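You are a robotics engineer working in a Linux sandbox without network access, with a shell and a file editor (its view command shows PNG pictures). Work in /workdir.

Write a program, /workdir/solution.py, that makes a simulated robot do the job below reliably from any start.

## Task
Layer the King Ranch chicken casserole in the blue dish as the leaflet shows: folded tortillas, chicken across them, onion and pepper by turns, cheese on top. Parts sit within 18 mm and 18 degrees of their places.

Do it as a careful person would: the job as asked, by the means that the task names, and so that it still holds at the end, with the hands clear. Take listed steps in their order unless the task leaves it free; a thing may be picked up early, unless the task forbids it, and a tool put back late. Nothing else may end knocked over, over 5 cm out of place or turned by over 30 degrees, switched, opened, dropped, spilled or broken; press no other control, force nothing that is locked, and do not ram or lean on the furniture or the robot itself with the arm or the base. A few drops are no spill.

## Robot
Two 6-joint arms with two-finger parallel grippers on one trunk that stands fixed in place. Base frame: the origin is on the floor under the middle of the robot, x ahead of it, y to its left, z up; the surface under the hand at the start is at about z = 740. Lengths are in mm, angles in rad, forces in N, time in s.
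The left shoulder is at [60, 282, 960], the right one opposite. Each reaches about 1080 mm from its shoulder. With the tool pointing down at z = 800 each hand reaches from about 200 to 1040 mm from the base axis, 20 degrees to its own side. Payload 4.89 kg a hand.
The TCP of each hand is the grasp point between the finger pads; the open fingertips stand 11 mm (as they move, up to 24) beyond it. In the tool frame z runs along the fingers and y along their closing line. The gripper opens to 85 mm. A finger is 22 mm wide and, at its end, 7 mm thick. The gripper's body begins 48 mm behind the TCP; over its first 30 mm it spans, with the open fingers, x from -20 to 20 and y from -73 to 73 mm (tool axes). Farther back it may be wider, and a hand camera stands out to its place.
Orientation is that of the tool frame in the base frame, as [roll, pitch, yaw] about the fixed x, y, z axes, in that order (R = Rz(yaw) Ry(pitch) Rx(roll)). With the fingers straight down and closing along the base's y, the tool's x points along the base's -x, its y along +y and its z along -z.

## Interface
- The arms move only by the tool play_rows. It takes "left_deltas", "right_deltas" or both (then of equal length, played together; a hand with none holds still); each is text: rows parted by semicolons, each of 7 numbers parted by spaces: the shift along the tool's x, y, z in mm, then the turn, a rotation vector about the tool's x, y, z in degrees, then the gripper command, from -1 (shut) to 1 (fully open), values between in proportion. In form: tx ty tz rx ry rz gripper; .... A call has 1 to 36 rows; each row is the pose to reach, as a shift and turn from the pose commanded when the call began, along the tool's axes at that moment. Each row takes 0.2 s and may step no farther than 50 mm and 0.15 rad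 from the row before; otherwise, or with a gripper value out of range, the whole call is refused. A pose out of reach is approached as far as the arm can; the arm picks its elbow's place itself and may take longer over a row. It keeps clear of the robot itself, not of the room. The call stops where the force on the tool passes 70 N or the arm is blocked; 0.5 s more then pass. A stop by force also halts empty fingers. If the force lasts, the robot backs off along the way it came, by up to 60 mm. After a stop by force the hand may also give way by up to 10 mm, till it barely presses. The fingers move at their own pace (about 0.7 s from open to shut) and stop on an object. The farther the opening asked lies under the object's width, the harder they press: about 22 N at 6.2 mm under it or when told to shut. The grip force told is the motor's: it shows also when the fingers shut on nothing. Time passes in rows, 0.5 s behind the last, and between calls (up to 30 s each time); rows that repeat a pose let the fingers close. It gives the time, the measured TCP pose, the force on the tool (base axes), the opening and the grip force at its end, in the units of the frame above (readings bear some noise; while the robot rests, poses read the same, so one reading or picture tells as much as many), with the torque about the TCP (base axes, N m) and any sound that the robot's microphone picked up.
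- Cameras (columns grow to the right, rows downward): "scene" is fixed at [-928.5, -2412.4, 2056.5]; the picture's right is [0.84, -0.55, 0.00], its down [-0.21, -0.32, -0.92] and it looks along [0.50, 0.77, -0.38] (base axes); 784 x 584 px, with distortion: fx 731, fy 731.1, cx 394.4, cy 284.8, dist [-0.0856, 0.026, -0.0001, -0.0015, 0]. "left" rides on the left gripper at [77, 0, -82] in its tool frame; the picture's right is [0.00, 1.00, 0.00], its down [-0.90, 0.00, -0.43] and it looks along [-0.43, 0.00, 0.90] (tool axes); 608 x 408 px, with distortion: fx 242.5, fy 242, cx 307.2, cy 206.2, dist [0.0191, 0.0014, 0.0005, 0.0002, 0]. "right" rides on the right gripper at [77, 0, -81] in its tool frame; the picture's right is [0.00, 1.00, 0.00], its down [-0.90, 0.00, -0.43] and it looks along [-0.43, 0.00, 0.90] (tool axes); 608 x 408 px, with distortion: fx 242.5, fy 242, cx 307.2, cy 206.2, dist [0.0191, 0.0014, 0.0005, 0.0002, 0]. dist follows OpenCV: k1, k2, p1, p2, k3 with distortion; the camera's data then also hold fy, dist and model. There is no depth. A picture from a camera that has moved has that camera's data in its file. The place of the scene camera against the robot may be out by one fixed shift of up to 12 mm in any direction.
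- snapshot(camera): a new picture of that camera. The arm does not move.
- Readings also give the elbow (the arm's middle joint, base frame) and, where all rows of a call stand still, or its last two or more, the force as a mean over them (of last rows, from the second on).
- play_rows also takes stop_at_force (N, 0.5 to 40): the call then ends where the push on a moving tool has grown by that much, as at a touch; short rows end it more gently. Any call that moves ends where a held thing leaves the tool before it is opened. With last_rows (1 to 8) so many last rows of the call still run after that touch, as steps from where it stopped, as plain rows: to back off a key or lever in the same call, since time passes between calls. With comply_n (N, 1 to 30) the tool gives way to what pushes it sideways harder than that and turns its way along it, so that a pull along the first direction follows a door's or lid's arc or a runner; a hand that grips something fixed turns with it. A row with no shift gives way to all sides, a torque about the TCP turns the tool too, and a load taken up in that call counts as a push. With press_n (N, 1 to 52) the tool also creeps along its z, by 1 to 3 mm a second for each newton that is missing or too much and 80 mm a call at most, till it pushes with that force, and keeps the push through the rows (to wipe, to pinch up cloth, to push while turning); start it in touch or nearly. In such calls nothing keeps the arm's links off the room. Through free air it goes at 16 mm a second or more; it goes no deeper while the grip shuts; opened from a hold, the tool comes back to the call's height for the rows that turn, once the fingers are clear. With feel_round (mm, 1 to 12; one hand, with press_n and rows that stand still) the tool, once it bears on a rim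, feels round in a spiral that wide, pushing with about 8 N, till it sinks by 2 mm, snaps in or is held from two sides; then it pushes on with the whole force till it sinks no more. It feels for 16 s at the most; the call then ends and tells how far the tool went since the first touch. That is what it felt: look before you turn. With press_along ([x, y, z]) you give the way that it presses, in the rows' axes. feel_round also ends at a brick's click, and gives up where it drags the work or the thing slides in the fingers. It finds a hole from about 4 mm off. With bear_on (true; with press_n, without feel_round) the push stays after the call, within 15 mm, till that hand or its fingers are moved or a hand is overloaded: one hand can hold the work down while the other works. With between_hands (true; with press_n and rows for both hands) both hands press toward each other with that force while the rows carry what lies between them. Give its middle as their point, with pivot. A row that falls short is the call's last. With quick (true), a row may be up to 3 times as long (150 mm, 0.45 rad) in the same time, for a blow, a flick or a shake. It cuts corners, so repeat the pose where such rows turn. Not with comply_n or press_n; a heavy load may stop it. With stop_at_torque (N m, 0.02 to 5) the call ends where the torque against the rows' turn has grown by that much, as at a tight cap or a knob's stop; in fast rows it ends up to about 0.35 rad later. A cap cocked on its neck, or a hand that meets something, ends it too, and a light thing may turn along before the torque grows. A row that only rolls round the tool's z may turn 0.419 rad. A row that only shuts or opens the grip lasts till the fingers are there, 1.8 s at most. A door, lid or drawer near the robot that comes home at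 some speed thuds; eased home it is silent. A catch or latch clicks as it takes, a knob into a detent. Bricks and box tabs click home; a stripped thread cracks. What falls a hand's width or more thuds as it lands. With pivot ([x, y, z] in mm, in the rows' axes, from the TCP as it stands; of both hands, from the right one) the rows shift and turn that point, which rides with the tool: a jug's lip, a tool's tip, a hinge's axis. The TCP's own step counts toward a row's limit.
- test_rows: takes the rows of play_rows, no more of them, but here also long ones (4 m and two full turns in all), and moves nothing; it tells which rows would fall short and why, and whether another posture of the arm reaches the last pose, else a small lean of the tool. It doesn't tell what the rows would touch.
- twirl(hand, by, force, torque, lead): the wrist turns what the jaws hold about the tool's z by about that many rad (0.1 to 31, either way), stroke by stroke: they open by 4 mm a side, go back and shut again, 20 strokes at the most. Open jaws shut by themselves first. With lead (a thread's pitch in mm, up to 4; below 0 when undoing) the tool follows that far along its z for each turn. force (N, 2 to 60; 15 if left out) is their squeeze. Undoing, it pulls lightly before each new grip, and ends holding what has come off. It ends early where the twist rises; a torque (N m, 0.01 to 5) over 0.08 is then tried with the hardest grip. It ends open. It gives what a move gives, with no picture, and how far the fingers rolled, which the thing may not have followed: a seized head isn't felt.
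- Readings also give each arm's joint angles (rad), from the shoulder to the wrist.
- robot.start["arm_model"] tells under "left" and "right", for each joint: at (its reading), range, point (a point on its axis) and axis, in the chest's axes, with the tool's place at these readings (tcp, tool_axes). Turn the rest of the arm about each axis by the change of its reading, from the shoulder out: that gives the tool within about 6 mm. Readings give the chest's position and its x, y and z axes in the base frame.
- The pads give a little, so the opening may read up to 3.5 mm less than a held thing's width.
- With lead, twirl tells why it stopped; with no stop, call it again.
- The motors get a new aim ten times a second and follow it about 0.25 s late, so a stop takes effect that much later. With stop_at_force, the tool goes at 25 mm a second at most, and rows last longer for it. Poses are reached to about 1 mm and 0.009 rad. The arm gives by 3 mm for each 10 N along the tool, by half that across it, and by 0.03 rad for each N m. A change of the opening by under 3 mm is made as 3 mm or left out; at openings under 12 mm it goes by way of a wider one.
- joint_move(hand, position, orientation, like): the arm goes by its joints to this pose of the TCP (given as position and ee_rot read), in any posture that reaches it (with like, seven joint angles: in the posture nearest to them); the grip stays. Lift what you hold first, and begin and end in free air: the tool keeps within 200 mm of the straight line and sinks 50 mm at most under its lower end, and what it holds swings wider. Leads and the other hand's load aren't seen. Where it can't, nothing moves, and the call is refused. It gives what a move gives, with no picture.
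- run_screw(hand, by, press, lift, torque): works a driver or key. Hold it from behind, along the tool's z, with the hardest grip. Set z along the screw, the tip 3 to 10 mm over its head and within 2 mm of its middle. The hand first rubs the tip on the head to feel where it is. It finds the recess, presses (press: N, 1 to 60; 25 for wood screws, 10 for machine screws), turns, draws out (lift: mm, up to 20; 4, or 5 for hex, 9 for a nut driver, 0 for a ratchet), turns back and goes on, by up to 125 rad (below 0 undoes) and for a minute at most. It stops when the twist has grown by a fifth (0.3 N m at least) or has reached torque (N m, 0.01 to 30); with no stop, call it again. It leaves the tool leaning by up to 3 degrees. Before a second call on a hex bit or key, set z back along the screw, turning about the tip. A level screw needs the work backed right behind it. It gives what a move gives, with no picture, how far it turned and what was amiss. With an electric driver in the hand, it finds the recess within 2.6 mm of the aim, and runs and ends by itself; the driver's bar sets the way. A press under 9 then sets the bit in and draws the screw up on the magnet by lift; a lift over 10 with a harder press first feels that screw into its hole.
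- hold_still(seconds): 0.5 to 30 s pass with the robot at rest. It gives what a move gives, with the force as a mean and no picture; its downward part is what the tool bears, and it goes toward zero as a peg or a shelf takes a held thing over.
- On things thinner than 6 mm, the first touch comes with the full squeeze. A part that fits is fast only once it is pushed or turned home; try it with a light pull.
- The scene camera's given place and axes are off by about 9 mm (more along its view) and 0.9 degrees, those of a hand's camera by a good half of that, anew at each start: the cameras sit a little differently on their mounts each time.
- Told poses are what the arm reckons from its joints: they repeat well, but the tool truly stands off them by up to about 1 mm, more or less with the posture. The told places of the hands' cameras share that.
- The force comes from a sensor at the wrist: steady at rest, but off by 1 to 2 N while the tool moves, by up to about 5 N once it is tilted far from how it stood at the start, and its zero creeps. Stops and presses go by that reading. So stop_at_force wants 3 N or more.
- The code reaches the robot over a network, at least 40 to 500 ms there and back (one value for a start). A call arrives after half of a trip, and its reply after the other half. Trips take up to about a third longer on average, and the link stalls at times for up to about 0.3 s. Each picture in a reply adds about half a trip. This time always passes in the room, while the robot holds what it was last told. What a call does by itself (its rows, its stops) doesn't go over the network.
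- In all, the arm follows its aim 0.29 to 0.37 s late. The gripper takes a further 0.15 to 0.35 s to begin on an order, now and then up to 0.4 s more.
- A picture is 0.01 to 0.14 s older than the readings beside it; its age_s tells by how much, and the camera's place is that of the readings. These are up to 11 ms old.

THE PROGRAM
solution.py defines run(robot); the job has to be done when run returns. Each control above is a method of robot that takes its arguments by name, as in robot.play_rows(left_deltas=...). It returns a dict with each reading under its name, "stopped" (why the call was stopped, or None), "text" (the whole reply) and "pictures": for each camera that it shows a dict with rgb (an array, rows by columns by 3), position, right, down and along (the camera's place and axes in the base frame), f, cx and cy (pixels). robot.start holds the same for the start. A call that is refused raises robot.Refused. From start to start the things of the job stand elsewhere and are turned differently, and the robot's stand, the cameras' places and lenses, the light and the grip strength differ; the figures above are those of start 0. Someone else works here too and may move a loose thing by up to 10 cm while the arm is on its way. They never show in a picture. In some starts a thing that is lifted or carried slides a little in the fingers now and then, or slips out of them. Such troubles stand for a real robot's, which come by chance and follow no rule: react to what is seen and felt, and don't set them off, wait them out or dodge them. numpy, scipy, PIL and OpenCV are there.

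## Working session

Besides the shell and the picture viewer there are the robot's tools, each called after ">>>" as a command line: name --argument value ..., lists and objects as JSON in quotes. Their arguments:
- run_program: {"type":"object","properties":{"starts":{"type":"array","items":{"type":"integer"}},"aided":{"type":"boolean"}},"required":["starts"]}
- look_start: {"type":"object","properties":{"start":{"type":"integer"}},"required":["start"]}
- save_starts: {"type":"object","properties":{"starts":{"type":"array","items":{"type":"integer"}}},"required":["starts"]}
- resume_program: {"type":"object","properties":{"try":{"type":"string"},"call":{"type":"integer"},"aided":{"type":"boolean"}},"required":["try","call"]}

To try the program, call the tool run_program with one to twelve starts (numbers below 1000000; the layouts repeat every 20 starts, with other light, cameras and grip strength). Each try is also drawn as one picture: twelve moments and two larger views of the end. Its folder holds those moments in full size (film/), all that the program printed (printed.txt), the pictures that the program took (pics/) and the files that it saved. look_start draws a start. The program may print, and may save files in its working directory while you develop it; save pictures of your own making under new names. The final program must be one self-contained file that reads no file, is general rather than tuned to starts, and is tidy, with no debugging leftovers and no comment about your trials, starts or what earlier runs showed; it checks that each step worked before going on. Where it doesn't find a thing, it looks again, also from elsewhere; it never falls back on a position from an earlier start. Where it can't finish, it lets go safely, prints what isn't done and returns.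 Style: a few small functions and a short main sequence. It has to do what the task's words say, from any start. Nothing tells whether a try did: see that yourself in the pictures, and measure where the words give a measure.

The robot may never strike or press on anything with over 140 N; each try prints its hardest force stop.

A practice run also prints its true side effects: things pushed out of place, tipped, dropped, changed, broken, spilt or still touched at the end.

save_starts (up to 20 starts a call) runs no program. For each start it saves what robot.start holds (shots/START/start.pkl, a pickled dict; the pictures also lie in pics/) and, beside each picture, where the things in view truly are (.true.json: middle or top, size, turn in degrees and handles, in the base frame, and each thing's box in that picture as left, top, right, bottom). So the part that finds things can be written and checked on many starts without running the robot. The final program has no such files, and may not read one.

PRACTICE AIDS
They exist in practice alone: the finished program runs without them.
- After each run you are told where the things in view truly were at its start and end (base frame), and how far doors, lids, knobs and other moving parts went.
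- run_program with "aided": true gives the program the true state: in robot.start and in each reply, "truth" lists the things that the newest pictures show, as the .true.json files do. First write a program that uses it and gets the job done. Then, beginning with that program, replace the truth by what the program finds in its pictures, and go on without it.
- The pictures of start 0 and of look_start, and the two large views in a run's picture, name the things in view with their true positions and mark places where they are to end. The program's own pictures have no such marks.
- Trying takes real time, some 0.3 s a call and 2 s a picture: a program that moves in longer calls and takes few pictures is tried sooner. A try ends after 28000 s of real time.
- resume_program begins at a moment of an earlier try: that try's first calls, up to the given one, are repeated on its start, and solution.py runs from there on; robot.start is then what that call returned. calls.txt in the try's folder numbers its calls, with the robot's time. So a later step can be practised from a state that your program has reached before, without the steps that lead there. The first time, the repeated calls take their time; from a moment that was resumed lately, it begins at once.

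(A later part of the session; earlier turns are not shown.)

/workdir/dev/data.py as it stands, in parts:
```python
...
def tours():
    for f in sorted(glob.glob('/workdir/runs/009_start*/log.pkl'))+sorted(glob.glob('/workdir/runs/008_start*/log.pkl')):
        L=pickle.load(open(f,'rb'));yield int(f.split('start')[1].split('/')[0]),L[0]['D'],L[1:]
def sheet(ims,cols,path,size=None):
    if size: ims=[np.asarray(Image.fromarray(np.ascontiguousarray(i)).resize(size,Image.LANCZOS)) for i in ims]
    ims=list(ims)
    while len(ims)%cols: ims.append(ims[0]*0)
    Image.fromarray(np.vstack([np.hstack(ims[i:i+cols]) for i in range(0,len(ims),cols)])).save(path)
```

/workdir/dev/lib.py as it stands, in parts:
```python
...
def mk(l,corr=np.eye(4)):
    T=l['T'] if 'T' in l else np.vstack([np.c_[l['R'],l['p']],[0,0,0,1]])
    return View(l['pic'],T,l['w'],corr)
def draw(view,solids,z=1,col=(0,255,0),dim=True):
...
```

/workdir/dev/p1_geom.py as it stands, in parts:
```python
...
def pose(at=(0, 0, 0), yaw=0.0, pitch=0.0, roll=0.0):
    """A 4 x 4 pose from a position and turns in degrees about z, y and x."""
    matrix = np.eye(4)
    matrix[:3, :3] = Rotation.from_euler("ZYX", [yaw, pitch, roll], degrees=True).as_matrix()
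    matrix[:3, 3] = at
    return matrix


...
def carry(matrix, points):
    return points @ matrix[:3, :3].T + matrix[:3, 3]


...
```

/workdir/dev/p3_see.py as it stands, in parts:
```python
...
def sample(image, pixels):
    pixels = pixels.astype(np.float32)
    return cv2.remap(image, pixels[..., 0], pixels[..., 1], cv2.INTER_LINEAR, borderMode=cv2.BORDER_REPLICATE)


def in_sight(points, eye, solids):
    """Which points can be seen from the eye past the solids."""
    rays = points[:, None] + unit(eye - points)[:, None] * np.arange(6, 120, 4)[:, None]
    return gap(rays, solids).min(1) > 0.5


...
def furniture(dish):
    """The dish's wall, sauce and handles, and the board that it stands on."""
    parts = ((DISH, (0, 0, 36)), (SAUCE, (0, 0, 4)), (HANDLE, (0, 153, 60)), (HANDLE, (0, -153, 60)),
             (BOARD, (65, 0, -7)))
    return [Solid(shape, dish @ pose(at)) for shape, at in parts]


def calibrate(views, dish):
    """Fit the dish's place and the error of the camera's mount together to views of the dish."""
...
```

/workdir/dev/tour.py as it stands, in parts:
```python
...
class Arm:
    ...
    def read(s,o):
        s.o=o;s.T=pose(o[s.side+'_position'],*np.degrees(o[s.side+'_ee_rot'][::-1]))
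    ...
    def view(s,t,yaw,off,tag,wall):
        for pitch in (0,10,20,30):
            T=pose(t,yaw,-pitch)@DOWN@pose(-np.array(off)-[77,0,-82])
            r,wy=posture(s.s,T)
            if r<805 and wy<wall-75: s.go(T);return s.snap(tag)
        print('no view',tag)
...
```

```bash
cd /workdir; cat dev/p3_see.py dev/lib.py dev/data.py dev/tour.py
```

```text
# ---------------------------------------------------------------- seeing

class View:
    """A hand camera's picture, with the pose of the camera and the pixels that the hand hides."""

    def __init__(self, picture, tool, opening, correction):
        self.picture = picture
        self.told = pose(picture["position"])
        self.told[:3, :3] = Rotation.from_matrix(
            np.c_[picture["right"], picture["down"], picture["along"]]).as_matrix()
        self.pose = self.told @ correction
        self.log = np.log(cv2.GaussianBlur(picture["rgb"].astype(np.float32), (0, 0), 0.8) + 10)
        hand = np.zeros(self.log.shape[:2], np.uint8)
        for finger in fingers(round(opening)):
            hand |= self.silhouette(finger.shape, tool @ finger.pose)[0]
        hand[-45:] = 1
        self.clear = 1 - cv2.dilate(hand, np.ones((15, 15), np.uint8), borderValue=1)

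    def project(self, points, camera=None):
        camera = self.pose if camera is None else camera
        local = (points - camera[:3, 3]) @ camera[:3, :3]
        x, y = np.moveaxis(np.clip(local[..., :2] / np.maximum(local[..., 2:], 1), -4, 4), -1, 0)
        lens, square = self.picture, x * x + y * y
        k1, k2, p1, p2, k3 = lens["dist"]
        scale = 1 + square * (k1 + square * (k2 + square * k3))
        return np.stack([lens["cx"] + lens["f"] * (x * scale + 2 * p1 * x * y + p2 * (square + 2 * x * x)),
                         lens["cy"] + lens["fy"] * (y * scale + 2 * p2 * x * y + p1 * (square + 2 * y * y))], -1)

    def silhouette(self, shape, at):
        """The mask that the shape covers, and the pixels of its skin."""
        rings = self.project(carry(at, shape.rings))
        mask = np.zeros(self.log.shape[:2], np.uint8)
        for share in np.linspace(0, len(rings) - 1, 5 * len(rings) - 4):
            lower, weight = int(share), share % 1
            ring = rings[lower] * (1 - weight) + rings[min(lower + 1, len(rings) - 1)] * weight
            cv2.fillPoly(mask, [np.rint(ring * 8).astype(np.int32)], 1, shift=3)
        return cv2.morphologyEx(mask, cv2.MORPH_CLOSE, np.ones((3, 3), np.uint8)), rings.reshape(-1, 2)


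def sample(image, pixels):
    pixels = pixels.astype(np.float32)
    return cv2.remap(image, pixels[..., 0], pixels[..., 1], cv2.INTER_LINEAR, borderMode=cv2.BORDER_REPLICATE)


def in_sight(points, eye, solids):
    """Which points can be seen from the eye past the solids."""
    rays = points[:, None] + unit(eye - points)[:, None] * np.arange(6, 120, 4)[:, None]
    return gap(rays, solids).min(1) > 0.5


class Edges:
    """Where a view shows the edges that a solid's silhouette should have, within reach (mm)."""

    def __init__(self, view, solid, reach, blockers):
        mask, pixels = view.silhouette(solid.shape, solid.pose)
        contours = cv2.findContours(mask, cv2.RETR_EXTERNAL, cv2.CHAIN_APPROX_NONE)[0]
        contour = max(contours, key=len)[::-1, 0].astype(float) if contours else np.zeros((1, 2))
        normals = outward(gaussian_filter1d(contour, 2, axis=0, mode="wrap"))[::3]
        nearest = cKDTree(pixels).query(contour[::3] + normals)[1]
        per_mm = view.picture["f"] / max((solid.centre - view.pose[:3, 3]) @ view.pose[:3, 2], 60)
        span = int(reach * per_mm) + 3
        steps = np.arange(-span, span + 1)
        lines = pixels[nearest, None] + normals[:, None] * steps[:, None]
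        channel = sample(view.log, lines) @ np.float32(solid.shape.tint)
        channel = gaussian_filter1d(channel, 0.7, axis=0, mode="wrap")
        clear = sample(view.clear, lines)
        fall = -gaussian_filter1d(channel, 1.0, axis=1, order=1, mode="nearest") * clear
        likely = np.maximum(fall, 0) * np.exp(-2 * (steps / span) ** 2)
        near_peak = np.abs(steps - steps[likely.argmax(1), None]) <= 2
        weights = np.maximum(fall, 1e-6) ** 3 * near_peak
        shift = (weights * steps).sum(1) / weights.sum(1)
        anchors = solid.shape.skin[nearest]
        seen = (clear[:, span] > 0) & in_sight(carry(solid.pose, anchors), view.pose[:3, 3], blockers)
        self.view, self.share = view, seen.mean()
        self.anchors, self.normals = anchors[seen], normals[seen]
        self.found = (pixels[nearest] + normals * shift[:, None])[seen]
        self.strength = np.clip((fall * near_peak).max(1) / 0.04, 0, 1)[seen]

    def misfit(self, at, camera=None):
        return ((self.view.project(carry(at, self.anchors), camera) - self.found) * self.normals).sum(1)


def solve(misfit, weights, values, slack, scale):
    """Robust least squares for values that are expected to lie within about slack of zero."""
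    first = misfit(values)
    slopes = np.array([(misfit(values + 0.1 * step) - first) / 0.1 for step in np.eye(len(values))]).T
    prior, change = np.diag(4 / np.square(slack)), np.zeros(len(values))
    for softness in (3, 2, 1, 1):
        trust = weights / (1 + ((first + slopes @ change) / (scale * softness)) ** 2)
        change = -np.linalg.solve((slopes.T * trust) @ slopes + prior, slopes.T @ (trust * first) + prior @ values)
    return values + change


def fit(solid, views, blockers, slack, reaches=(12, 9, 6, 4, 3, 2)):
    """The solid moved onto its edges in the views, and the share of its outline that agrees."""
    def moved(values):
        return solid.pose @ twist(values[:6])

    def misfit(values):
        at = moved(values)
        return np.concatenate([e.misfit(at) for e in edges]) + values[6]

    values = np.zeros(7)
    for reach in reaches:
        edges = [Edges(view, Solid(solid.shape, moved(values)), reach, blockers) for view in views]
        strength = np.concatenate([e.strength for e in edges])
        values = solve(misfit, strength, values, np.r_[slack, 0.5], 0.3 + reach / 4)
    agreement = (strength * (np.abs(misfit(values)) < 1.6)).sum() / max(len(strength), 1)
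    return Solid(solid.shape, moved(values)), agreement * min(1, max(e.share for e in edges) / 0.5)


def furniture(dish):
    """The dish's wall, sauce and handles, and the board that it stands on."""
    parts = ((DISH, (0, 0, 36)), (SAUCE, (0, 0, 4)), (HANDLE, (0, 153, 60)), (HANDLE, (0, -153, 60)),
             (BOARD, (65, 0, -7)))
    return [Solid(shape, dish @ pose(at)) for shape, at in parts]


def calibrate(views, dish):
    """Fit the dish's place and the error of the camera's mount together to views of the dish."""
    def placed(values):
        return dish @ pose((*values[:2], 0), values[2])

    def misfit(values):
        solids, correction = furniture(placed(values)), twist(values[3:9])
        return np.concatenate([e.misfit(solids[i].pose, e.view.told @ correction) + values[9 + i]
                               for i, e in edges])

    values = np.zeros(11)
    for reach in (20, 14, 9, 6, 4, 3, 2):
        wall, sauce, *rest = furniture(placed(values))
        for view in views:
            view.pose = view.told @ twist(values[3:9])
        edges = [(i, Edges(view, solid, reach, blockers)) for view in views
                 for i, (solid, blockers) in enumerate(((wall, rest[:2]), (sauce, [wall])))]
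        strength = np.concatenate([e.strength for _, e in edges])
        values = solve(misfit, strength, values, np.r_[30, 30, 10, 5, 5, 5, 1, 1, 1, 1, 1], 0.3 + reach / 4)
    return placed(values), twist(values[3:9]), np.mean(np.abs(misfit(values)) < 1.6), values
import glob,os
for _f in sorted(glob.glob('/workdir/dev/p[0-9]_*.py')): exec(compile(open(_f).read(),_f,'exec'))
from data import *
def mk(l,corr=np.eye(4)):
    T=l['T'] if 'T' in l else np.vstack([np.c_[l['R'],l['p']],[0,0,0,1]])
    return View(l['pic'],T,l['w'],corr)
def draw(view,solids,z=1,col=(0,255,0),dim=True):
    im=view.picture['rgb'].astype(np.float32)
    im=np.clip(im*min(2,200/np.percentile(im,97)),0,255).astype(np.uint8)
    if dim: im[view.clear==0]=im[view.clear==0]*0.7+np.array([0,0,60])
    im=cv2.resize(im,None,fx=z,fy=z,interpolation=cv2.INTER_CUBIC)
    for s in solids:
        m,_=view.silhouette(s.shape,s.pose)
        for c in cv2.findContours(m,cv2.RETR_EXTERNAL,cv2.CHAIN_APPROX_NONE)[0]:
            for p in c[::3,0]: cv2.circle(im,(int((p[0]+.5)*z),int((p[1]+.5)*z)),max(0,z-1),col,-1)
    return im[::-1,::-1].copy()
import pickle,glob,numpy as np
from PIL import Image
def tours():
    for f in sorted(glob.glob('/workdir/runs/009_start*/log.pkl'))+sorted(glob.glob('/workdir/runs/008_start*/log.pkl')):
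        L=pickle.load(open(f,'rb'));yield int(f.split('start')[1].split('/')[0]),L[0]['D'],L[1:]
def sheet(ims,cols,path,size=None):
    if size: ims=[np.asarray(Image.fromarray(np.ascontiguousarray(i)).resize(size,Image.LANCZOS)) for i in ims]
    ims=list(ims)
    while len(ims)%cols: ims.append(ims[0]*0)
    Image.fromarray(np.vstack([np.hstack(ims[i:i+cols]) for i in range(0,len(ims),cols)])).save(path)
import pickle
def posture(s,T):
    centre=carry(T,np.array([0,0,-242.]))-[60,420*s,960]
    az=np.arctan2(centre[1],centre[0])+s*np.arcsin(133.5/np.hypot(*centre[:2]))
    n=np.array([-np.sin(az),np.cos(az),0]);ax=unit(np.cross(T[:3,2],n))
    p4=centre-100*ax+s*133.5*n
    return np.linalg.norm(p4),(p4-s*6.5*n)[1]+420*s
LOG=[]
class Arm:
    def __init__(s,robot,side):
        s.robot=robot;s.side=side;s.s=1 if side=='left' else -1;s.g=85;s.read(robot.start)
    def read(s,o):
        s.o=o;s.T=pose(o[s.side+'_position'],*np.degrees(o[s.side+'_ee_rot'][::-1]))
    def go(s,T):
        d=untwist(np.linalg.inv(s.T)@T);n=int(max(np.linalg.norm(d[:3])/48,np.linalg.norm(d[3:])/8))+1
        rows=';'.join(' '.join('%.3f'%v for v in [*(d*i/n),1]) for i in list(range(1,n+1))+[n])
        o=s.robot.play_rows(**{s.side+'_deltas':rows});s.read(o)
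        if o['stopped'] or np.linalg.norm(s.T[:3,3]-T[:3,3])>4: print(s.side,o['stopped'],T[:3,3],s.T[:3,3],posture(s.s,T))
    def snap(s,tag):
        o=s.robot.snapshot(camera=s.side)
        LOG.append(dict(tag=tag,side=s.side,pic=o['pictures'][s.side],T=s.T,w=s.o[s.side+'_gripper_width'],truth=o['truth']))
        return o
    def view(s,t,yaw,off,tag,wall):
        for pitch in (0,10,20,30):
            T=pose(t,yaw,-pitch)@DOWN@pose(-np.array(off)-[77,0,-82])
            r,wy=posture(s.s,T)
            if r<805 and wy<wall-75: s.go(T);return s.snap(tag)
        print('no view',tag)
def run(robot):
    L=Arm(robot,'left');R=Arm(robot,'right')
    T=robot.start['truth']
    t=[x['centre'] for x in T if x['name']=='chicken piece' and x['yaw']==-90 and x['centre'][1]%50==14]
    y=t[0][1]+256
    t=[x['centre'] for x in T if x['name']=='folded tortilla' and x['yaw']==-90 and x['centre'][0]%5==0]
    x=[c[0]+15 if (c[0]+15)%50==30 else c[0]-155 for c in t][0]
    D=np.array([x,y,762.]);print(D);LOG.append(dict(tag='dish',D=D));wall=y+630
    L.go(pose([430,330,1050])@DOWN)
    for A in (R,L):
        s=A.s
        if s<0: A.view([630,40,762],0,[-85,0,400],'over',wall)
        A.view(D,0,[-45,0,270],'cal',wall);A.view(D,80,[-45,0,330],'cal',wall);A.view(D,-80,[-45,0,330],'cal',wall)
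        seen={}
        for dx,dy in ((190,0),(190,300),(-20,300)):
            o=A.view(D+[dx,s*dy,0],0,[-70,0,330],'survey',wall)
            for th in (o or {}).get('truth',[]): seen[tuple(th['centre'])]=th
        mine=[th for th in seen.values() if th['size'][2]<20 and 'leaf' not in th['name'] and (th['centre'][1]-y)*s>0]
        mine.sort(key=lambda th:-(th['tilt']+(20 if th['centre'][2]<755 else 0)+(th['yaw']!=-90)+np.random.rand()))
        kinds=set()
        for i,th in enumerate(mine):
            if th['tilt']==0 and th['centre'][2]>755 and th['name'] in kinds: continue
            kinds.add(th['name'])
            for d in ((-35,60,195),(-35,-60,195),(-105,0,195)):
                A.view(th['centre'],0,d,('close',th['name'],th['centre']),wall)
        A.go(pose([430,s*330,1050])@DOWN)
    pickle.dump(LOG,open('log.pkl','wb'))
```

View /workdir/start0/pics/000_scene.png

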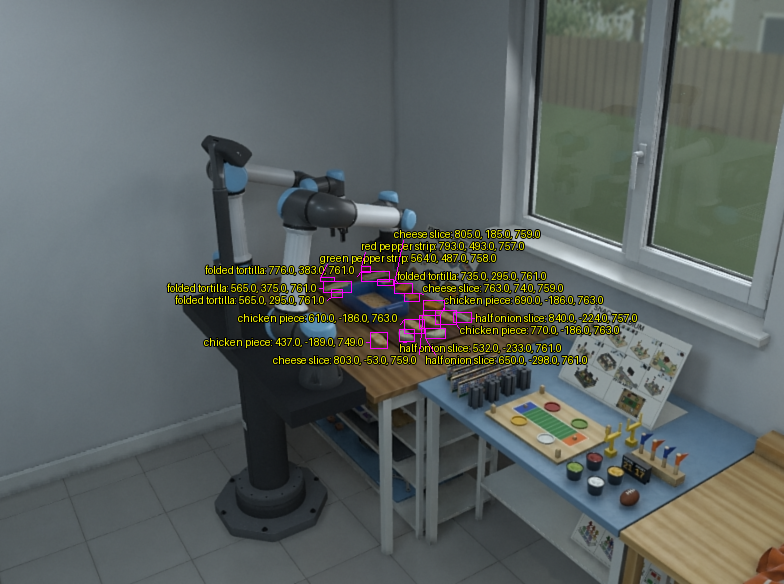

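```bash
cd /workdir/dev; cat > /tmp/a.py <<'E'
import sys;sys.path.insert(0,'/workdir/dev')
from lib import *
for s,D,L in tours():
    print(s,D,len(L))
    if s==4:
        ims=[draw(mk(l),[]) for l in L if l['tag'] in('over','cal','survey')]
        sheet(ims,3,'/workdir/pics/t.png')
        print(L[0]['truth'][:5])
        print(L[0]['pic'].keys())
E
python /tmp/a.py
```

```text
10 [580.  20. 762.] 40
11 [580.  20. 762.] 33
12 [630. -30. 762.] 36
13 [630.  20. 762.] 36
14 [580.  70. 762.] 34
16 [580.  20. 762.] 34
18 [630.  70. 762.] 40
2 [580.  20. 762.] 34
4 [680.  70. 762.] 33
[{'name': 'folded tortilla', 'centre': [675.0, 310.0, 761.0], 'size': [50.0, 141.0, 14.0], 'yaw': 92.0, 'tilt': 0, 'foot_top_z': [754.0, 768.0]}, {'name': 'folded tortilla', 'centre': [665.0, 375.0, 761.0], 'size': [50.0, 141.0, 14.0], 'yaw': -90.0, 'tilt': 0, 'foot_top_z': [754.0, 768.0]}, {'name': 'folded tortilla', 'centre': [835.0, 295.0, 761.0], 'size': [50.0, 141.0, 14.0], 'yaw': -90.0, 'tilt': 0, 'foot_top_z': [754.0, 768.0]}, {'name': 'folded tortilla', 'centre': [835.0, 375.0, 761.0], 'size': [50.0, 141.0, 14.0], 'yaw': -90.0, 'tilt': 0, 'foot_top_z': [754.0, 768.0]}, {'name': 'chicken piece', 'centre': [585.0, -153.0, 763.0], 'size': [115.0, 45.0, 18.0], 'yaw': 158.0, 'tilt': 0, 'foot_top_z': [754.0, 772.0]}]
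dict_keys(['position', 'right', 'down', 'along', 'f', 'cx', 'cy', 'fy', 'dist', 'model', 'age_s', 'rgb'])
5 [580.  20. 762.] 37
7 [630. -30. 762.] 34
9 [630. -30. 762.] 32
21 [580. 120. 762.] 41
23 [630. -30. 762.] 35
```

View /workdir/pics/t.png

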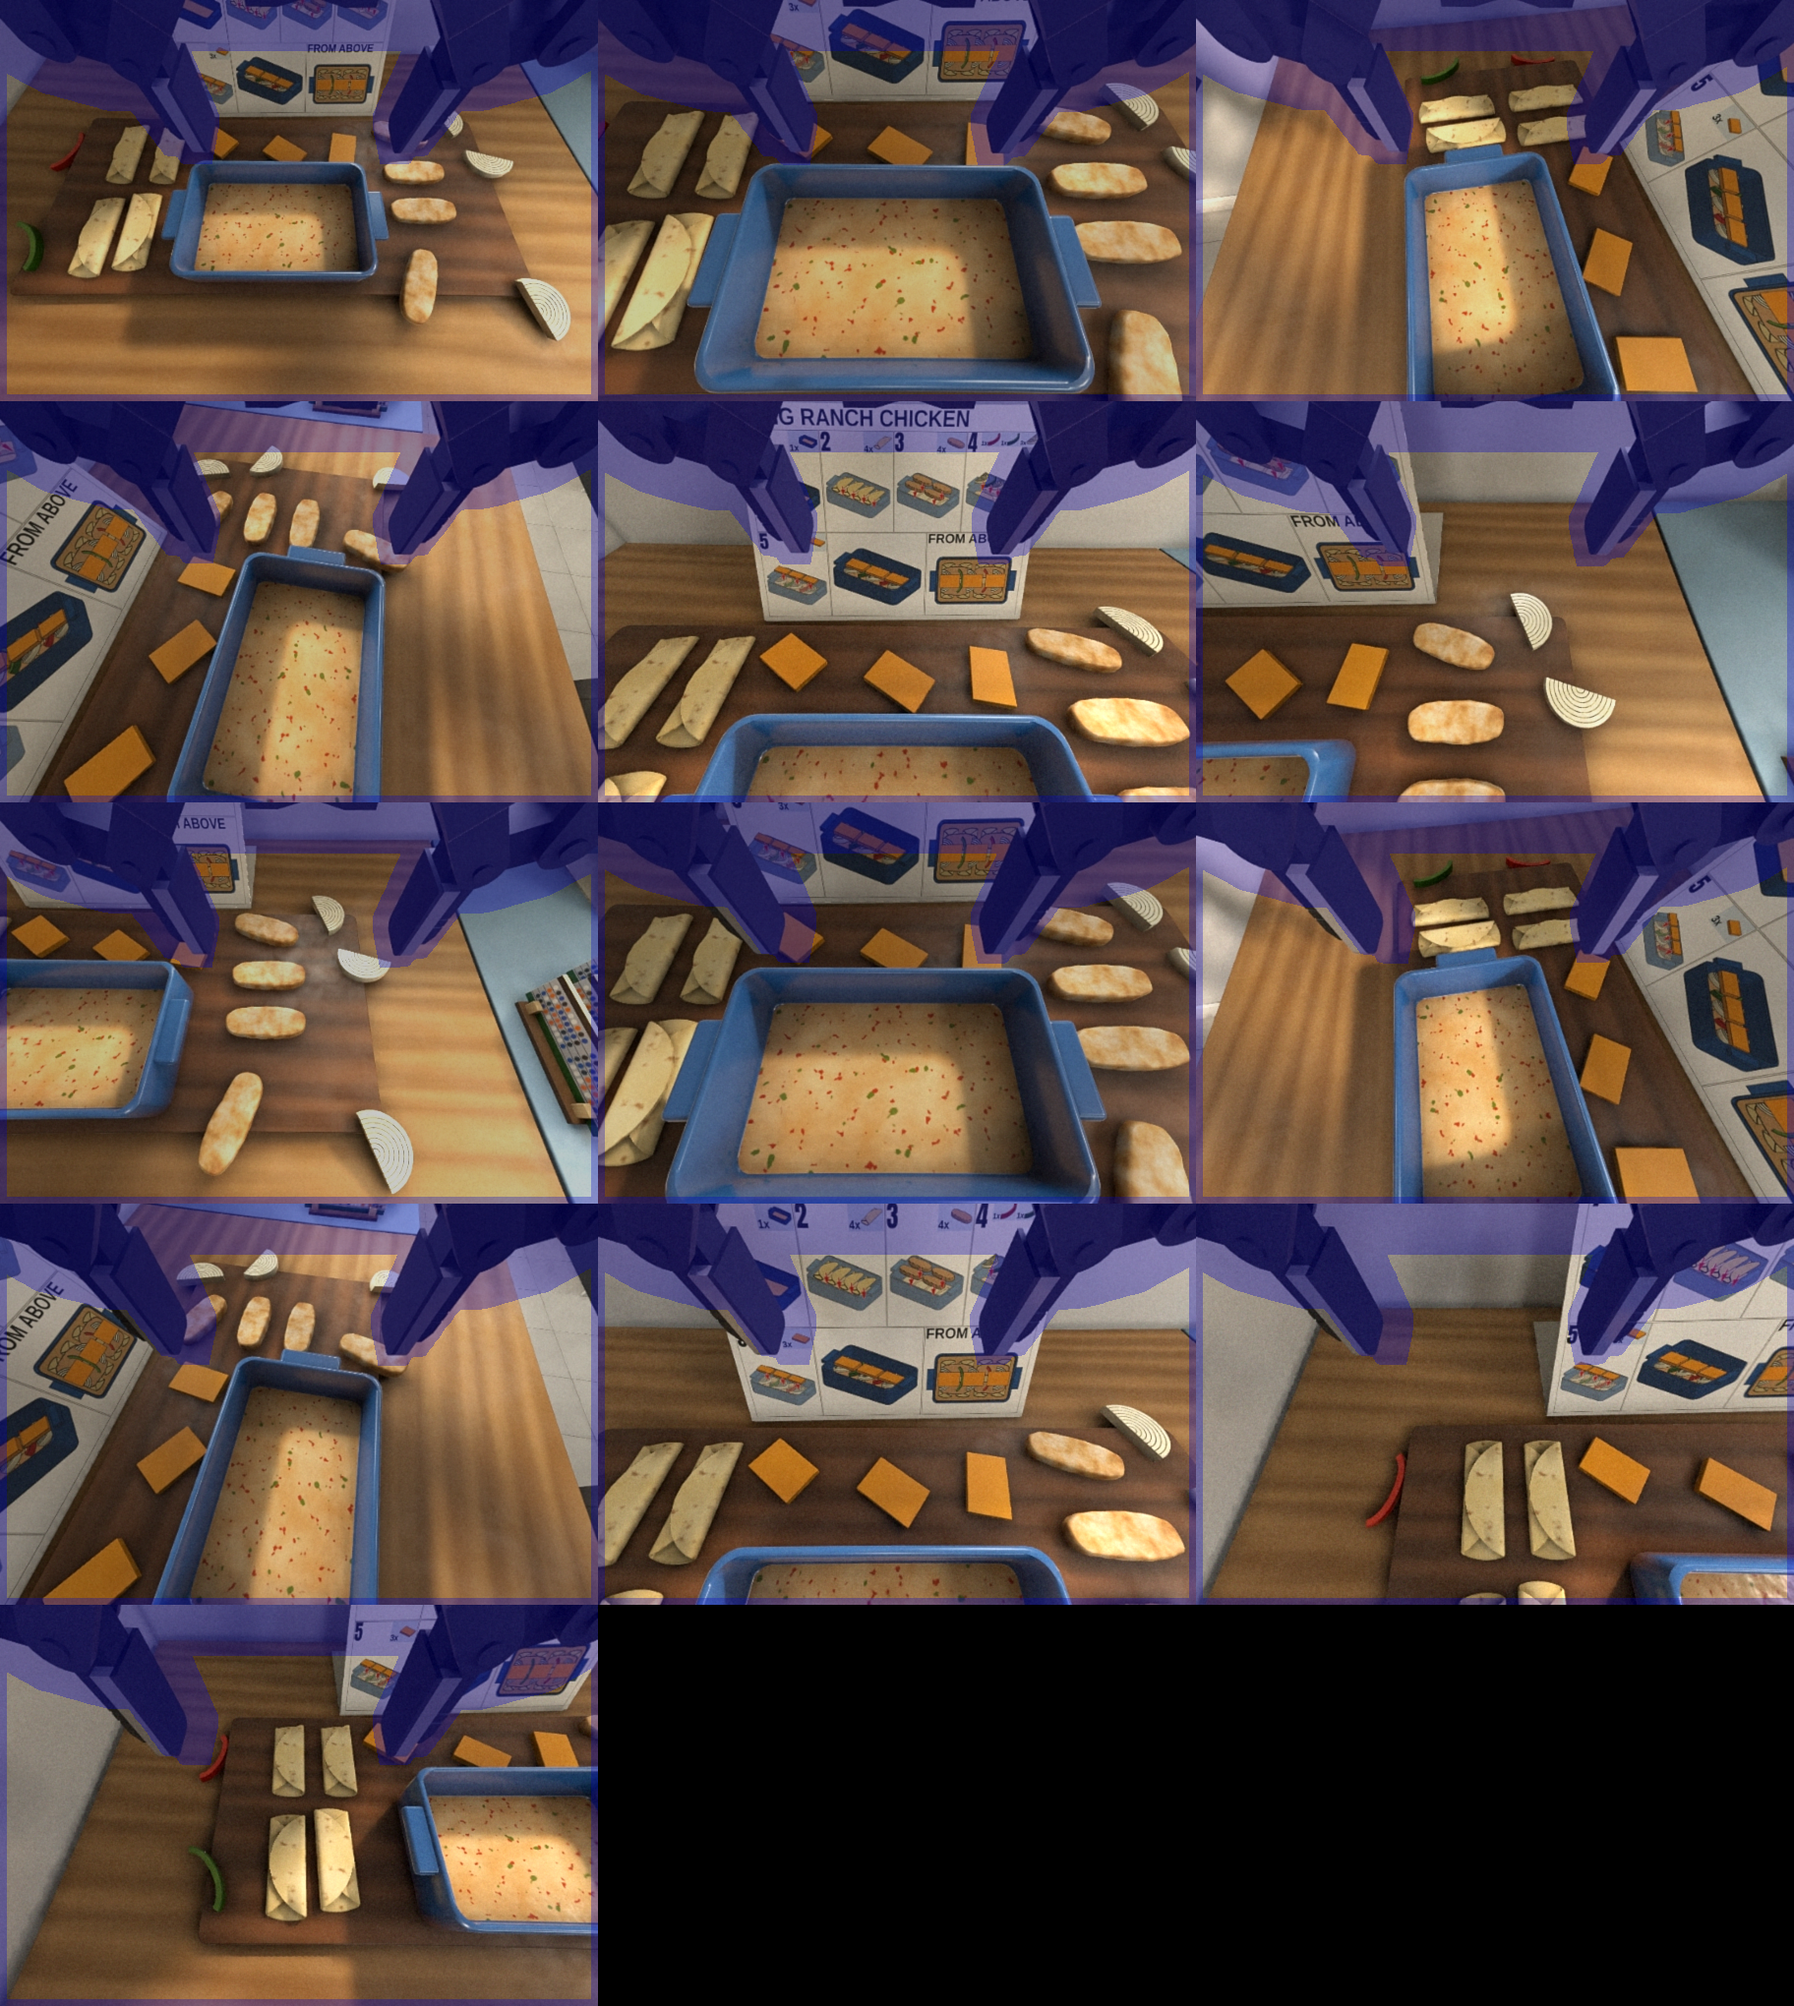

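```bash
cd /workdir/dev; cat > /tmp/a.py <<'E'
import sys;sys.path.insert(0,'/workdir/dev')
from lib import *
np.set_printoptions(precision=1,suppress=True,linewidth=200)
ims=[]
for s,D,L in tours():
    for side in('left','right'):
        V=[mk(l) for l in L if l['tag']=='cal' and l['side']==side]
        d,c,a,v=calibrate(V,pose(D-[0,0,8]))
        print(s,side,len(V),'%.2f'%a,v)
        if (s,side) in((4,'left'),(5,'right'),(12,'left')):
            for x in V:
                x.pose=x.told@c
                ims.append(draw(x,furniture(d)[:2]))
sheet(ims,3,'/workdir/pics/t.png')
E
python /tmp/a.py
```

```text
10 left 3 0.93 [ 0.3  1.4  0.5 -5.4  2.5 -1.9  0.3 -0.4  0.   0.5 -0.2]
10 right 3 0.93 [-0.4  0.3  0.   0.7 -1.4  2.   0.3 -0.2 -0.   0.5 -0.2]
11 left 3 0.91 [ 1.   0.6  0.1 -1.9 -0.3 -7.   0.1  0.   0.1  0.8 -0. ]
11 right 3 0.90 [-0.3 -0.5 -0.4 -1.2 -0.5 -1.  -0.3  0.2  0.1  0.8 -0.1]
12 left 3 0.85 [-1.5  0.1  0.1  0.6 -0.3 -3.7 -1.1  0.7  0.3  1.2  0.5]
12 right 3 0.94 [ 1.4 -0.1  0.6  2.7 -2.8 -8.5  0.   0.5  0.1  0.9 -0. ]
13 left 3 0.93 [ 0.3  1.2  0.3 -0.5  0.8 -4.2 -0.6 -0.2 -0.1  0.7 -0.2]
13 right 3 0.93 [ 0.2  0.6 -0.  -2.4  1.4  0.7 -0.1 -0.2  0.   1.  -0.1]
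14 left 3 0.81 [  0.2   1.    0.4   5.5 -12.1   1.1  -1.7   0.5   0.    1.1   0.4]
14 right 3 0.93 [-0.6  0.   0.6 -2.7  0.5 -9.3  0.2 -0.2 -0.1  0.7 -0.1]
16 left 3 0.93 [ 0.8 -0.4 -0.2 -1.1  1.8 -7.2  0.2  0.   0.1  0.4 -0.2]
16 right 3 0.93 [ 0.1  1.1  0.   1.4 -1.3  2.1  0.1 -0.6 -0.3  0.6 -0.2]
18 left 3 0.92 [-0.2  1.3 -0.2  7.4 -0.7  7.8  0.4  0.3 -0.2  0.7 -0. ]
18 right 3 0.93 [ 1.3  0.6  0.8  5.1  2.7 -3.2 -0.1  0.1 -0.1  0.8 -0.1]
2 left 3 0.93 [-0.1 -0.5  0.   0.5  0.   1.4 -0.1  0.2  0.1  0.6 -0.2]
2 right 3 0.93 [ 0.1 -0.1 -0.2  1.5  4.9 -4.6 -0.2  0.3  0.1  0.8 -0.1]
4 left 3 0.68 [ -2.    0.6  -0.   -5.  -31.6  -4.3  -5.4  -0.1   0.1   1.2   0.8]
4 right 3 0.93 [ 1.   0.7 -0.   4.1  0.9  1.9  0.2 -0.4 -0.3  1.2 -0. ]
5 left 3 0.93 [ 0.2 -0.4  0.3 -2.  -1.1  1.8 -0.5  0.   0.1  0.7 -0.1]
5 right 3 0.72 [-1.3  1.1 -0.1  1.6 -6.  -5.8 -2.2  0.  -0.1  1.2  0.4]
7 left 3 0.92 [-0.6  1.6  0.4  3.7  2.2  2.4 -0.3 -0.4 -0.3  0.9 -0. ]
7 right 3 0.93 [ 1.  -0.2 -0.5 -2.2 -1.  -6.8 -0.3  0.2  0.2  0.7 -0.1]
9 left 3 0.93 [-0.3 -0.5 -0.5 -1.  -0.6  9.2  0.2 -0.1  0.   0.9 -0. ]
9 right 3 0.89 [ 1.6  0.3 -0.3 -0.5 -2.5 11.2 -0.3  0.   0.   1.   0.1]
21 left 3 0.93 [ 0.3 -0.   0.1 -1.7 -3.7 -3.1 -0.   0.2 -0.3  0.6 -0.1]
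21 right 3 0.93 [-0.6  0.  -0.5  6.4  2.7 -2.6 -0.1 -0.2 -0.1  0.7 -0.1]
23 left 3 0.93 [-1.3  0.5  0.2  4.3  2.4  3.  -0.2 -0.3  0.1  0.5 -0.1]
23 right 3 0.92 [ 1.2  0.2 -0.3  1.6 -1.4  6.1  0.1 -0.3  0.   1.1  0.2]
```

View /workdir/pics/t.png

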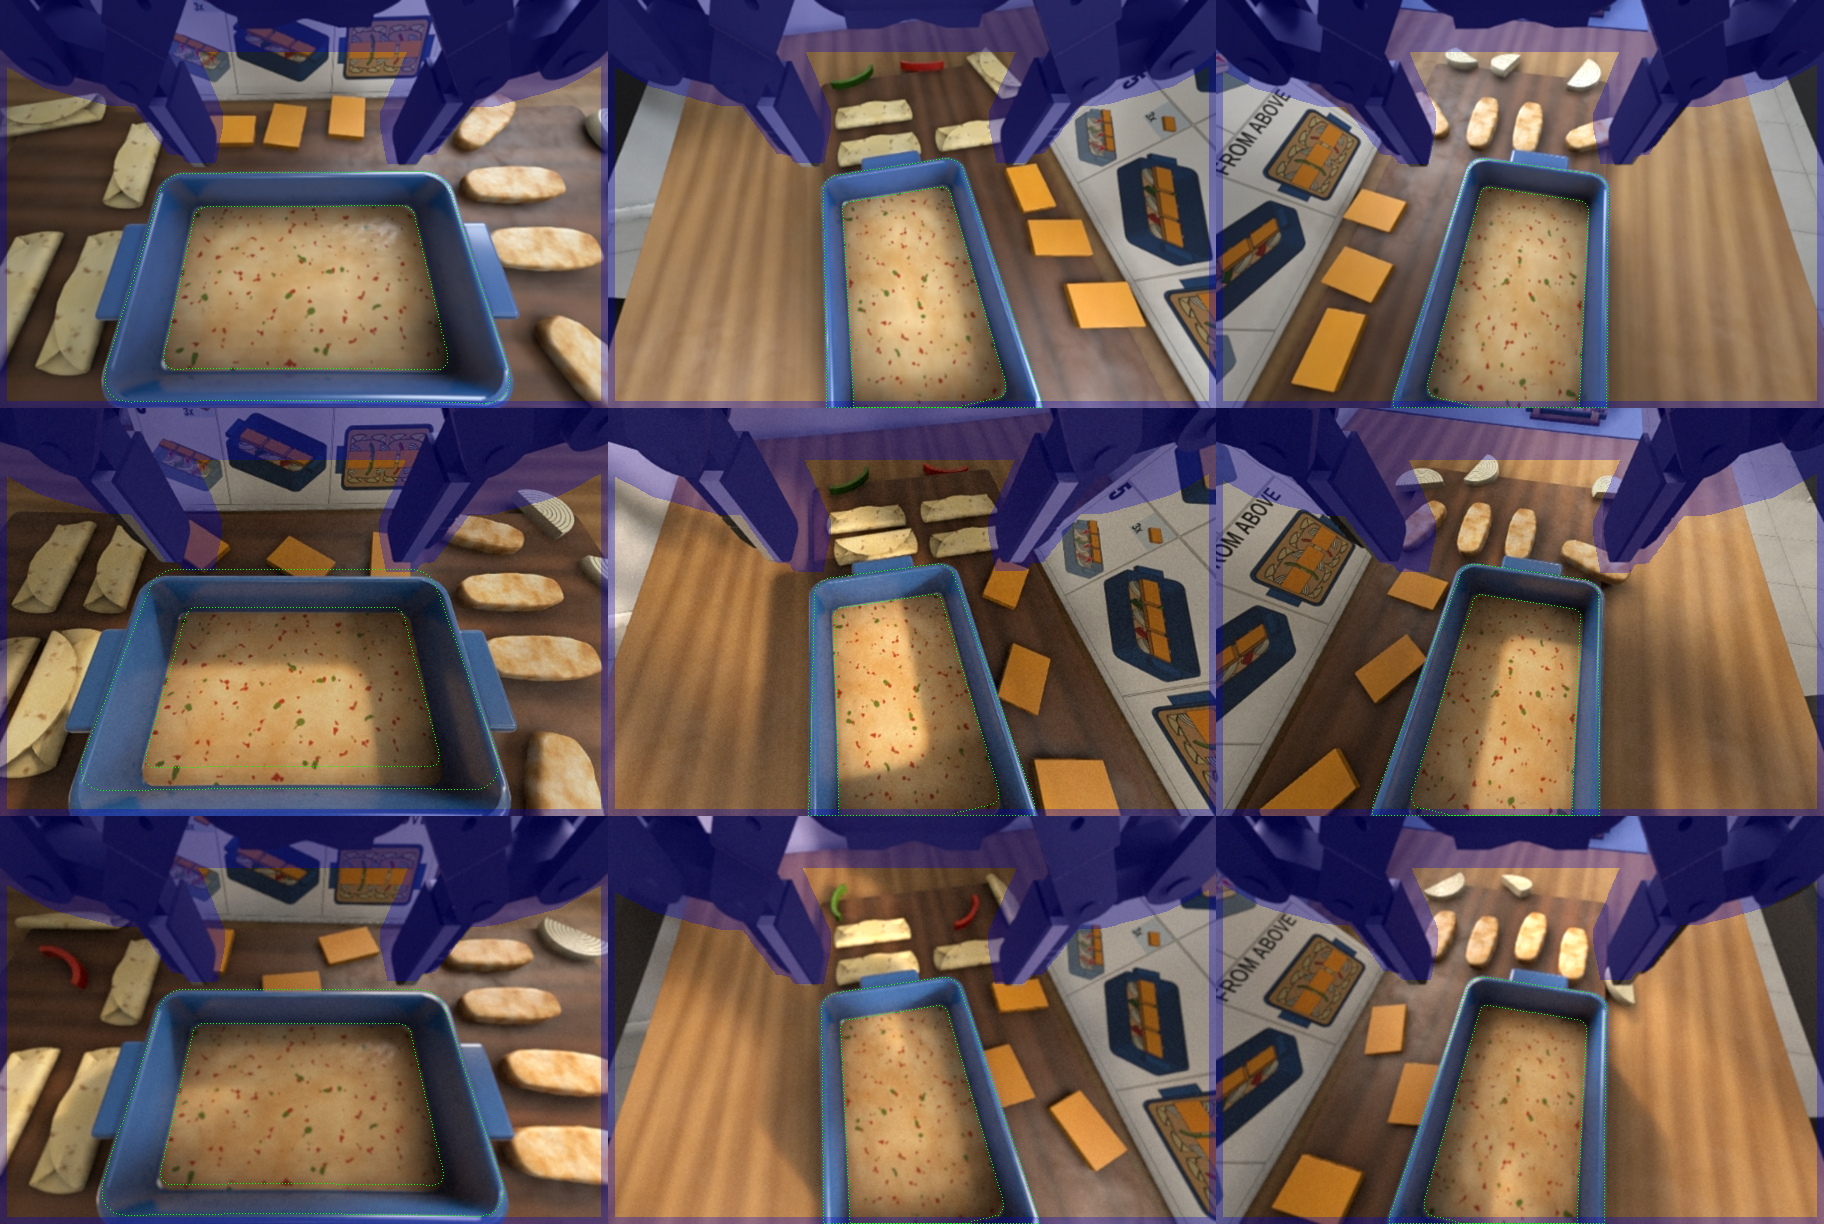

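```bash
cd /workdir/dev; python - <<'E'
s=open('p3_see.py').read()
s=s.replace("""        nearest = cKDTree(pixels).query(contour[::3] + normals)[1]
""","""        distance, nearest = cKDTree(pixels).query(contour[::3] + normals)
""")
s=s.replace("""        seen = (clear[:, span] > 0) & in_sight(carry(solid.pose, anchors), view.pose[:3, 3], blockers)
""","""        seen = (clear[:, span] > 0) & (sample(view.clear, contour[None, ::3])[0] > 0)
        seen &= in_sight(carry(solid.pose, anchors), view.pose[:3, 3], blockers)
""").replace("distance, nearest = cKDTree(pixels).query(contour[::3] + normals)","nearest = cKDTree(pixels).query(contour[::3] + normals)[1]")
open('p3_see.py','w').write(s)
E
cat > /tmp/a.py <<'E'
import sys;sys.path.insert(0,'/workdir/dev')
from lib import *
np.set_printoptions(precision=1,suppress=True,linewidth=200)
ims=[];C={}
for s,D,L in tours():
    for side in('left','right'):
        V=[mk(l) for l in L if l['tag']=='cal' and l['side']==side]
        d,c,a,v=calibrate(V,pose(D-[0,0,8]))
        V+=[mk(l) for l in L if l['tag']=='survey' and l['side']==side][::2]
        d,c,a2,v2=calibrate(V,pose(D-[0,0,8]))
        print(s,side[0],'%.2f'%a,v,'%.2f'%a2,v2);C[s,side]=c
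pickle.dump(C,open('corr.pkl','wb'))
E
python /tmp/a.py
```

```text
10 l 0.93 [ 0.3  1.4  0.5 -5.4  2.5 -1.9  0.3 -0.4  0.   0.5 -0.2] 0.92 [ 0.3  1.4  0.  -4.9  1.9 -1.5  0.2 -0.7  0.4  0.3 -0.3]
10 r 0.93 [-0.4  0.3  0.   0.7 -1.4  2.   0.3 -0.2 -0.   0.5 -0.2] 0.91 [-0.4  0.3 -0.1  1.6 -1.8  2.2  0.2 -0.4 -0.1  0.3 -0.3]
11 l 0.92 [ 1.   0.6  0.1 -1.9 -0.3 -7.   0.1  0.   0.1  0.8 -0. ] 0.91 [ 0.9  0.7 -0.1 -2.  -0.7 -5.9  0.1 -0.   0.3  0.2 -0.3]
11 r 0.91 [-0.3 -0.5 -0.4 -1.2 -0.5 -1.  -0.3  0.2  0.1  0.8 -0.1] 0.88 [-0.3 -0.5 -0.1 -1.9 -1.2 -0.4 -0.4  0.4 -0.1  0.4 -0.2]
12 l 0.85 [-1.5  0.1  0.1  0.6 -0.7 -4.  -1.2  0.7  0.3  1.2  0.5] 0.93 [-1.2 -0.3  0.   2.   4.6  0.4 -0.2  0.5  0.3  0.7 -0.1]
12 r 0.94 [ 1.4 -0.1  0.6  2.7 -2.8 -8.5  0.   0.5  0.1  0.9 -0. ] 0.92 [ 1.3  0.  -0.   2.3 -3.4 -7.6 -0.1  0.3  0.8  0.5 -0.3]
13 l 0.93 [ 0.3  1.2  0.3 -0.4  0.8 -4.2 -0.6 -0.2 -0.1  0.7 -0.2] 0.94 [ 0.3  1.2  0.1 -1.4  0.9 -3.8 -0.5 -0.1  0.2  0.5 -0.3]
13 r 0.93 [ 0.2  0.6 -0.  -2.4  1.4  0.7 -0.1 -0.2  0.   1.  -0.1] 0.94 [ 0.2  0.6 -0.  -2.4  1.3  0.9 -0.1 -0.2  0.   0.9 -0.2]
14 l 0.80 [  0.2   1.    0.3   5.4 -12.    1.2  -1.7   0.6   0.    1.1   0.4] 0.89 [ 0.7  0.9  0.   6.  -1.2  8.1  0.1  0.4  0.2  0.4 -0.2]
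14 r 0.94 [-0.6  0.1  0.6 -2.7  0.6 -9.4  0.2 -0.2 -0.1  0.7 -0.1] 0.95 [-0.6  0.   0.  -2.5  0.3 -9.4  0.1 -0.4  0.5  0.7 -0.1]
16 l 0.93 [ 0.8 -0.4 -0.2 -1.1  1.8 -7.2  0.2  0.   0.1  0.4 -0.2] 0.90 [ 0.7 -0.5  0.  -1.4  1.2 -6.7  0.1  0.2 -0.1  0.2 -0.4]
16 r 0.93 [ 0.1  1.1  0.   1.4 -1.3  2.1  0.1 -0.6 -0.3  0.6 -0.2] 0.91 [ 0.   1.1  0.   0.8 -1.7  2.3  0.  -0.5 -0.3  0.5 -0.2]
18 l 0.92 [-0.2  1.3 -0.2  7.5 -0.8  7.8  0.4  0.3 -0.2  0.7 -0. ] 0.89 [-0.2  1.3  0.1  6.7 -1.2  8.1  0.3  0.5 -0.3  0.5 -0.1]
18 r 0.93 [ 1.3  0.6  0.8  5.2  2.7 -3.2 -0.1  0.1 -0.1  0.8 -0.1] 0.94 [ 1.3  0.6 -0.1  5.4  2.5 -3.5 -0.1 -0.2  0.7  1.  -0. ]
2 l 0.93 [-0.1 -0.5  0.   0.5 -0.   1.4 -0.1  0.2  0.1  0.6 -0.2] 0.90 [-0.1 -0.5 -0.  -0.2 -0.5  1.8 -0.1  0.3  0.2  0.4 -0.3]
2 r 0.93 [ 0.1 -0.1 -0.2  1.5  4.9 -4.6 -0.2  0.3  0.1  0.8 -0.1] 0.90 [ 0.   0.  -0.1  1.2  4.1 -4.  -0.3  0.4 -0.   0.4 -0.2]
4 l 0.68 [ -2.    0.6  -0.   -5.3 -31.6  -4.3  -5.4  -0.1   0.2   1.3   0.8] 0.93 [-0.2  0.4 -0.  -4.3  2.8 13.1 -0.3 -0.2 -0.1  0.9 -0.1]
4 r 0.93 [ 1.   0.7 -0.   4.1  0.9  1.9  0.2 -0.4 -0.3  1.2 -0. ] 0.94 [ 1.   0.8  0.1  3.8  0.5  1.8  0.1 -0.3 -0.4  1.2 -0.1]
5 l 0.94 [ 0.2 -0.4  0.3 -2.  -1.1  1.8 -0.5  0.   0.1  0.7 -0.1] 0.90 [ 0.1 -0.4 -0.  -1.5 -1.3  2.3 -0.5 -0.1  0.3  0.4 -0.2]
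5 r 0.72 [-1.3  1.1 -0.1  1.6 -6.1 -5.8 -2.3  0.  -0.1  1.2  0.4] 0.89 [-0.6  1.1 -0.1  2.   5.4  2.3 -0.4  0.  -0.2  0.5 -0.3]
7 l 0.92 [-0.6  1.6  0.4  3.7  2.2  2.4 -0.3 -0.4 -0.3  0.9 -0. ] 0.93 [-0.6  1.6  0.1  3.6  2.3  3.2 -0.2 -0.5 -0.   0.5 -0.2]
7 r 0.93 [ 1.  -0.2 -0.5 -2.2 -1.  -6.8 -0.3  0.2  0.2  0.7 -0.1] 0.93 [ 1.  -0.2  0.  -3.2 -1.5 -6.1 -0.3  0.5 -0.2  0.3 -0.3]
9 l 0.93 [-0.3 -0.5 -0.5 -1.  -0.6  9.2  0.2 -0.1  0.   0.9 -0. ] 0.93 [-0.3 -0.5  0.  -1.5 -0.6  9.9  0.2  0.1 -0.4  0.6 -0.2]
9 r 0.87 [ 1.6  0.2 -0.3 -0.6 -3.4 10.6 -0.4  0.1  0.   1.1  0.2] 0.91 [ 1.7  0.4 -0.1 -0.6 -1.8 13.1 -0.1  0.1 -0.1  0.5 -0.3]
21 l 0.93 [ 0.3 -0.   0.1 -1.7 -3.7 -3.  -0.   0.2 -0.3  0.6 -0.1] 0.92 [ 0.2 -0.   0.  -1.6 -4.4 -2.  -0.1  0.2 -0.3 -0.  -0.5]
21 r 0.93 [-0.6  0.  -0.5  6.4  2.7 -2.6 -0.1 -0.2 -0.1  0.7 -0.1] 0.93 [-0.5  0.1 -0.1  6.1  2.8 -2.8 -0.  -0.1 -0.4  0.8 -0. ]
23 l 0.93 [-1.3  0.5  0.2  4.2  2.4  3.  -0.2 -0.3  0.1  0.6 -0.1] 0.93 [-1.3  0.6 -0.   4.6  2.5  3.3 -0.2 -0.5  0.3  0.4 -0.2]
23 r 0.93 [ 1.2  0.2 -0.3  1.6 -1.4  6.1  0.1 -0.3  0.   1.1  0.2] 0.88 [ 1.1  0.3 -0.1  1.3 -1.9  7.   0.1 -0.2 -0.1  0.5 -0.1]
```

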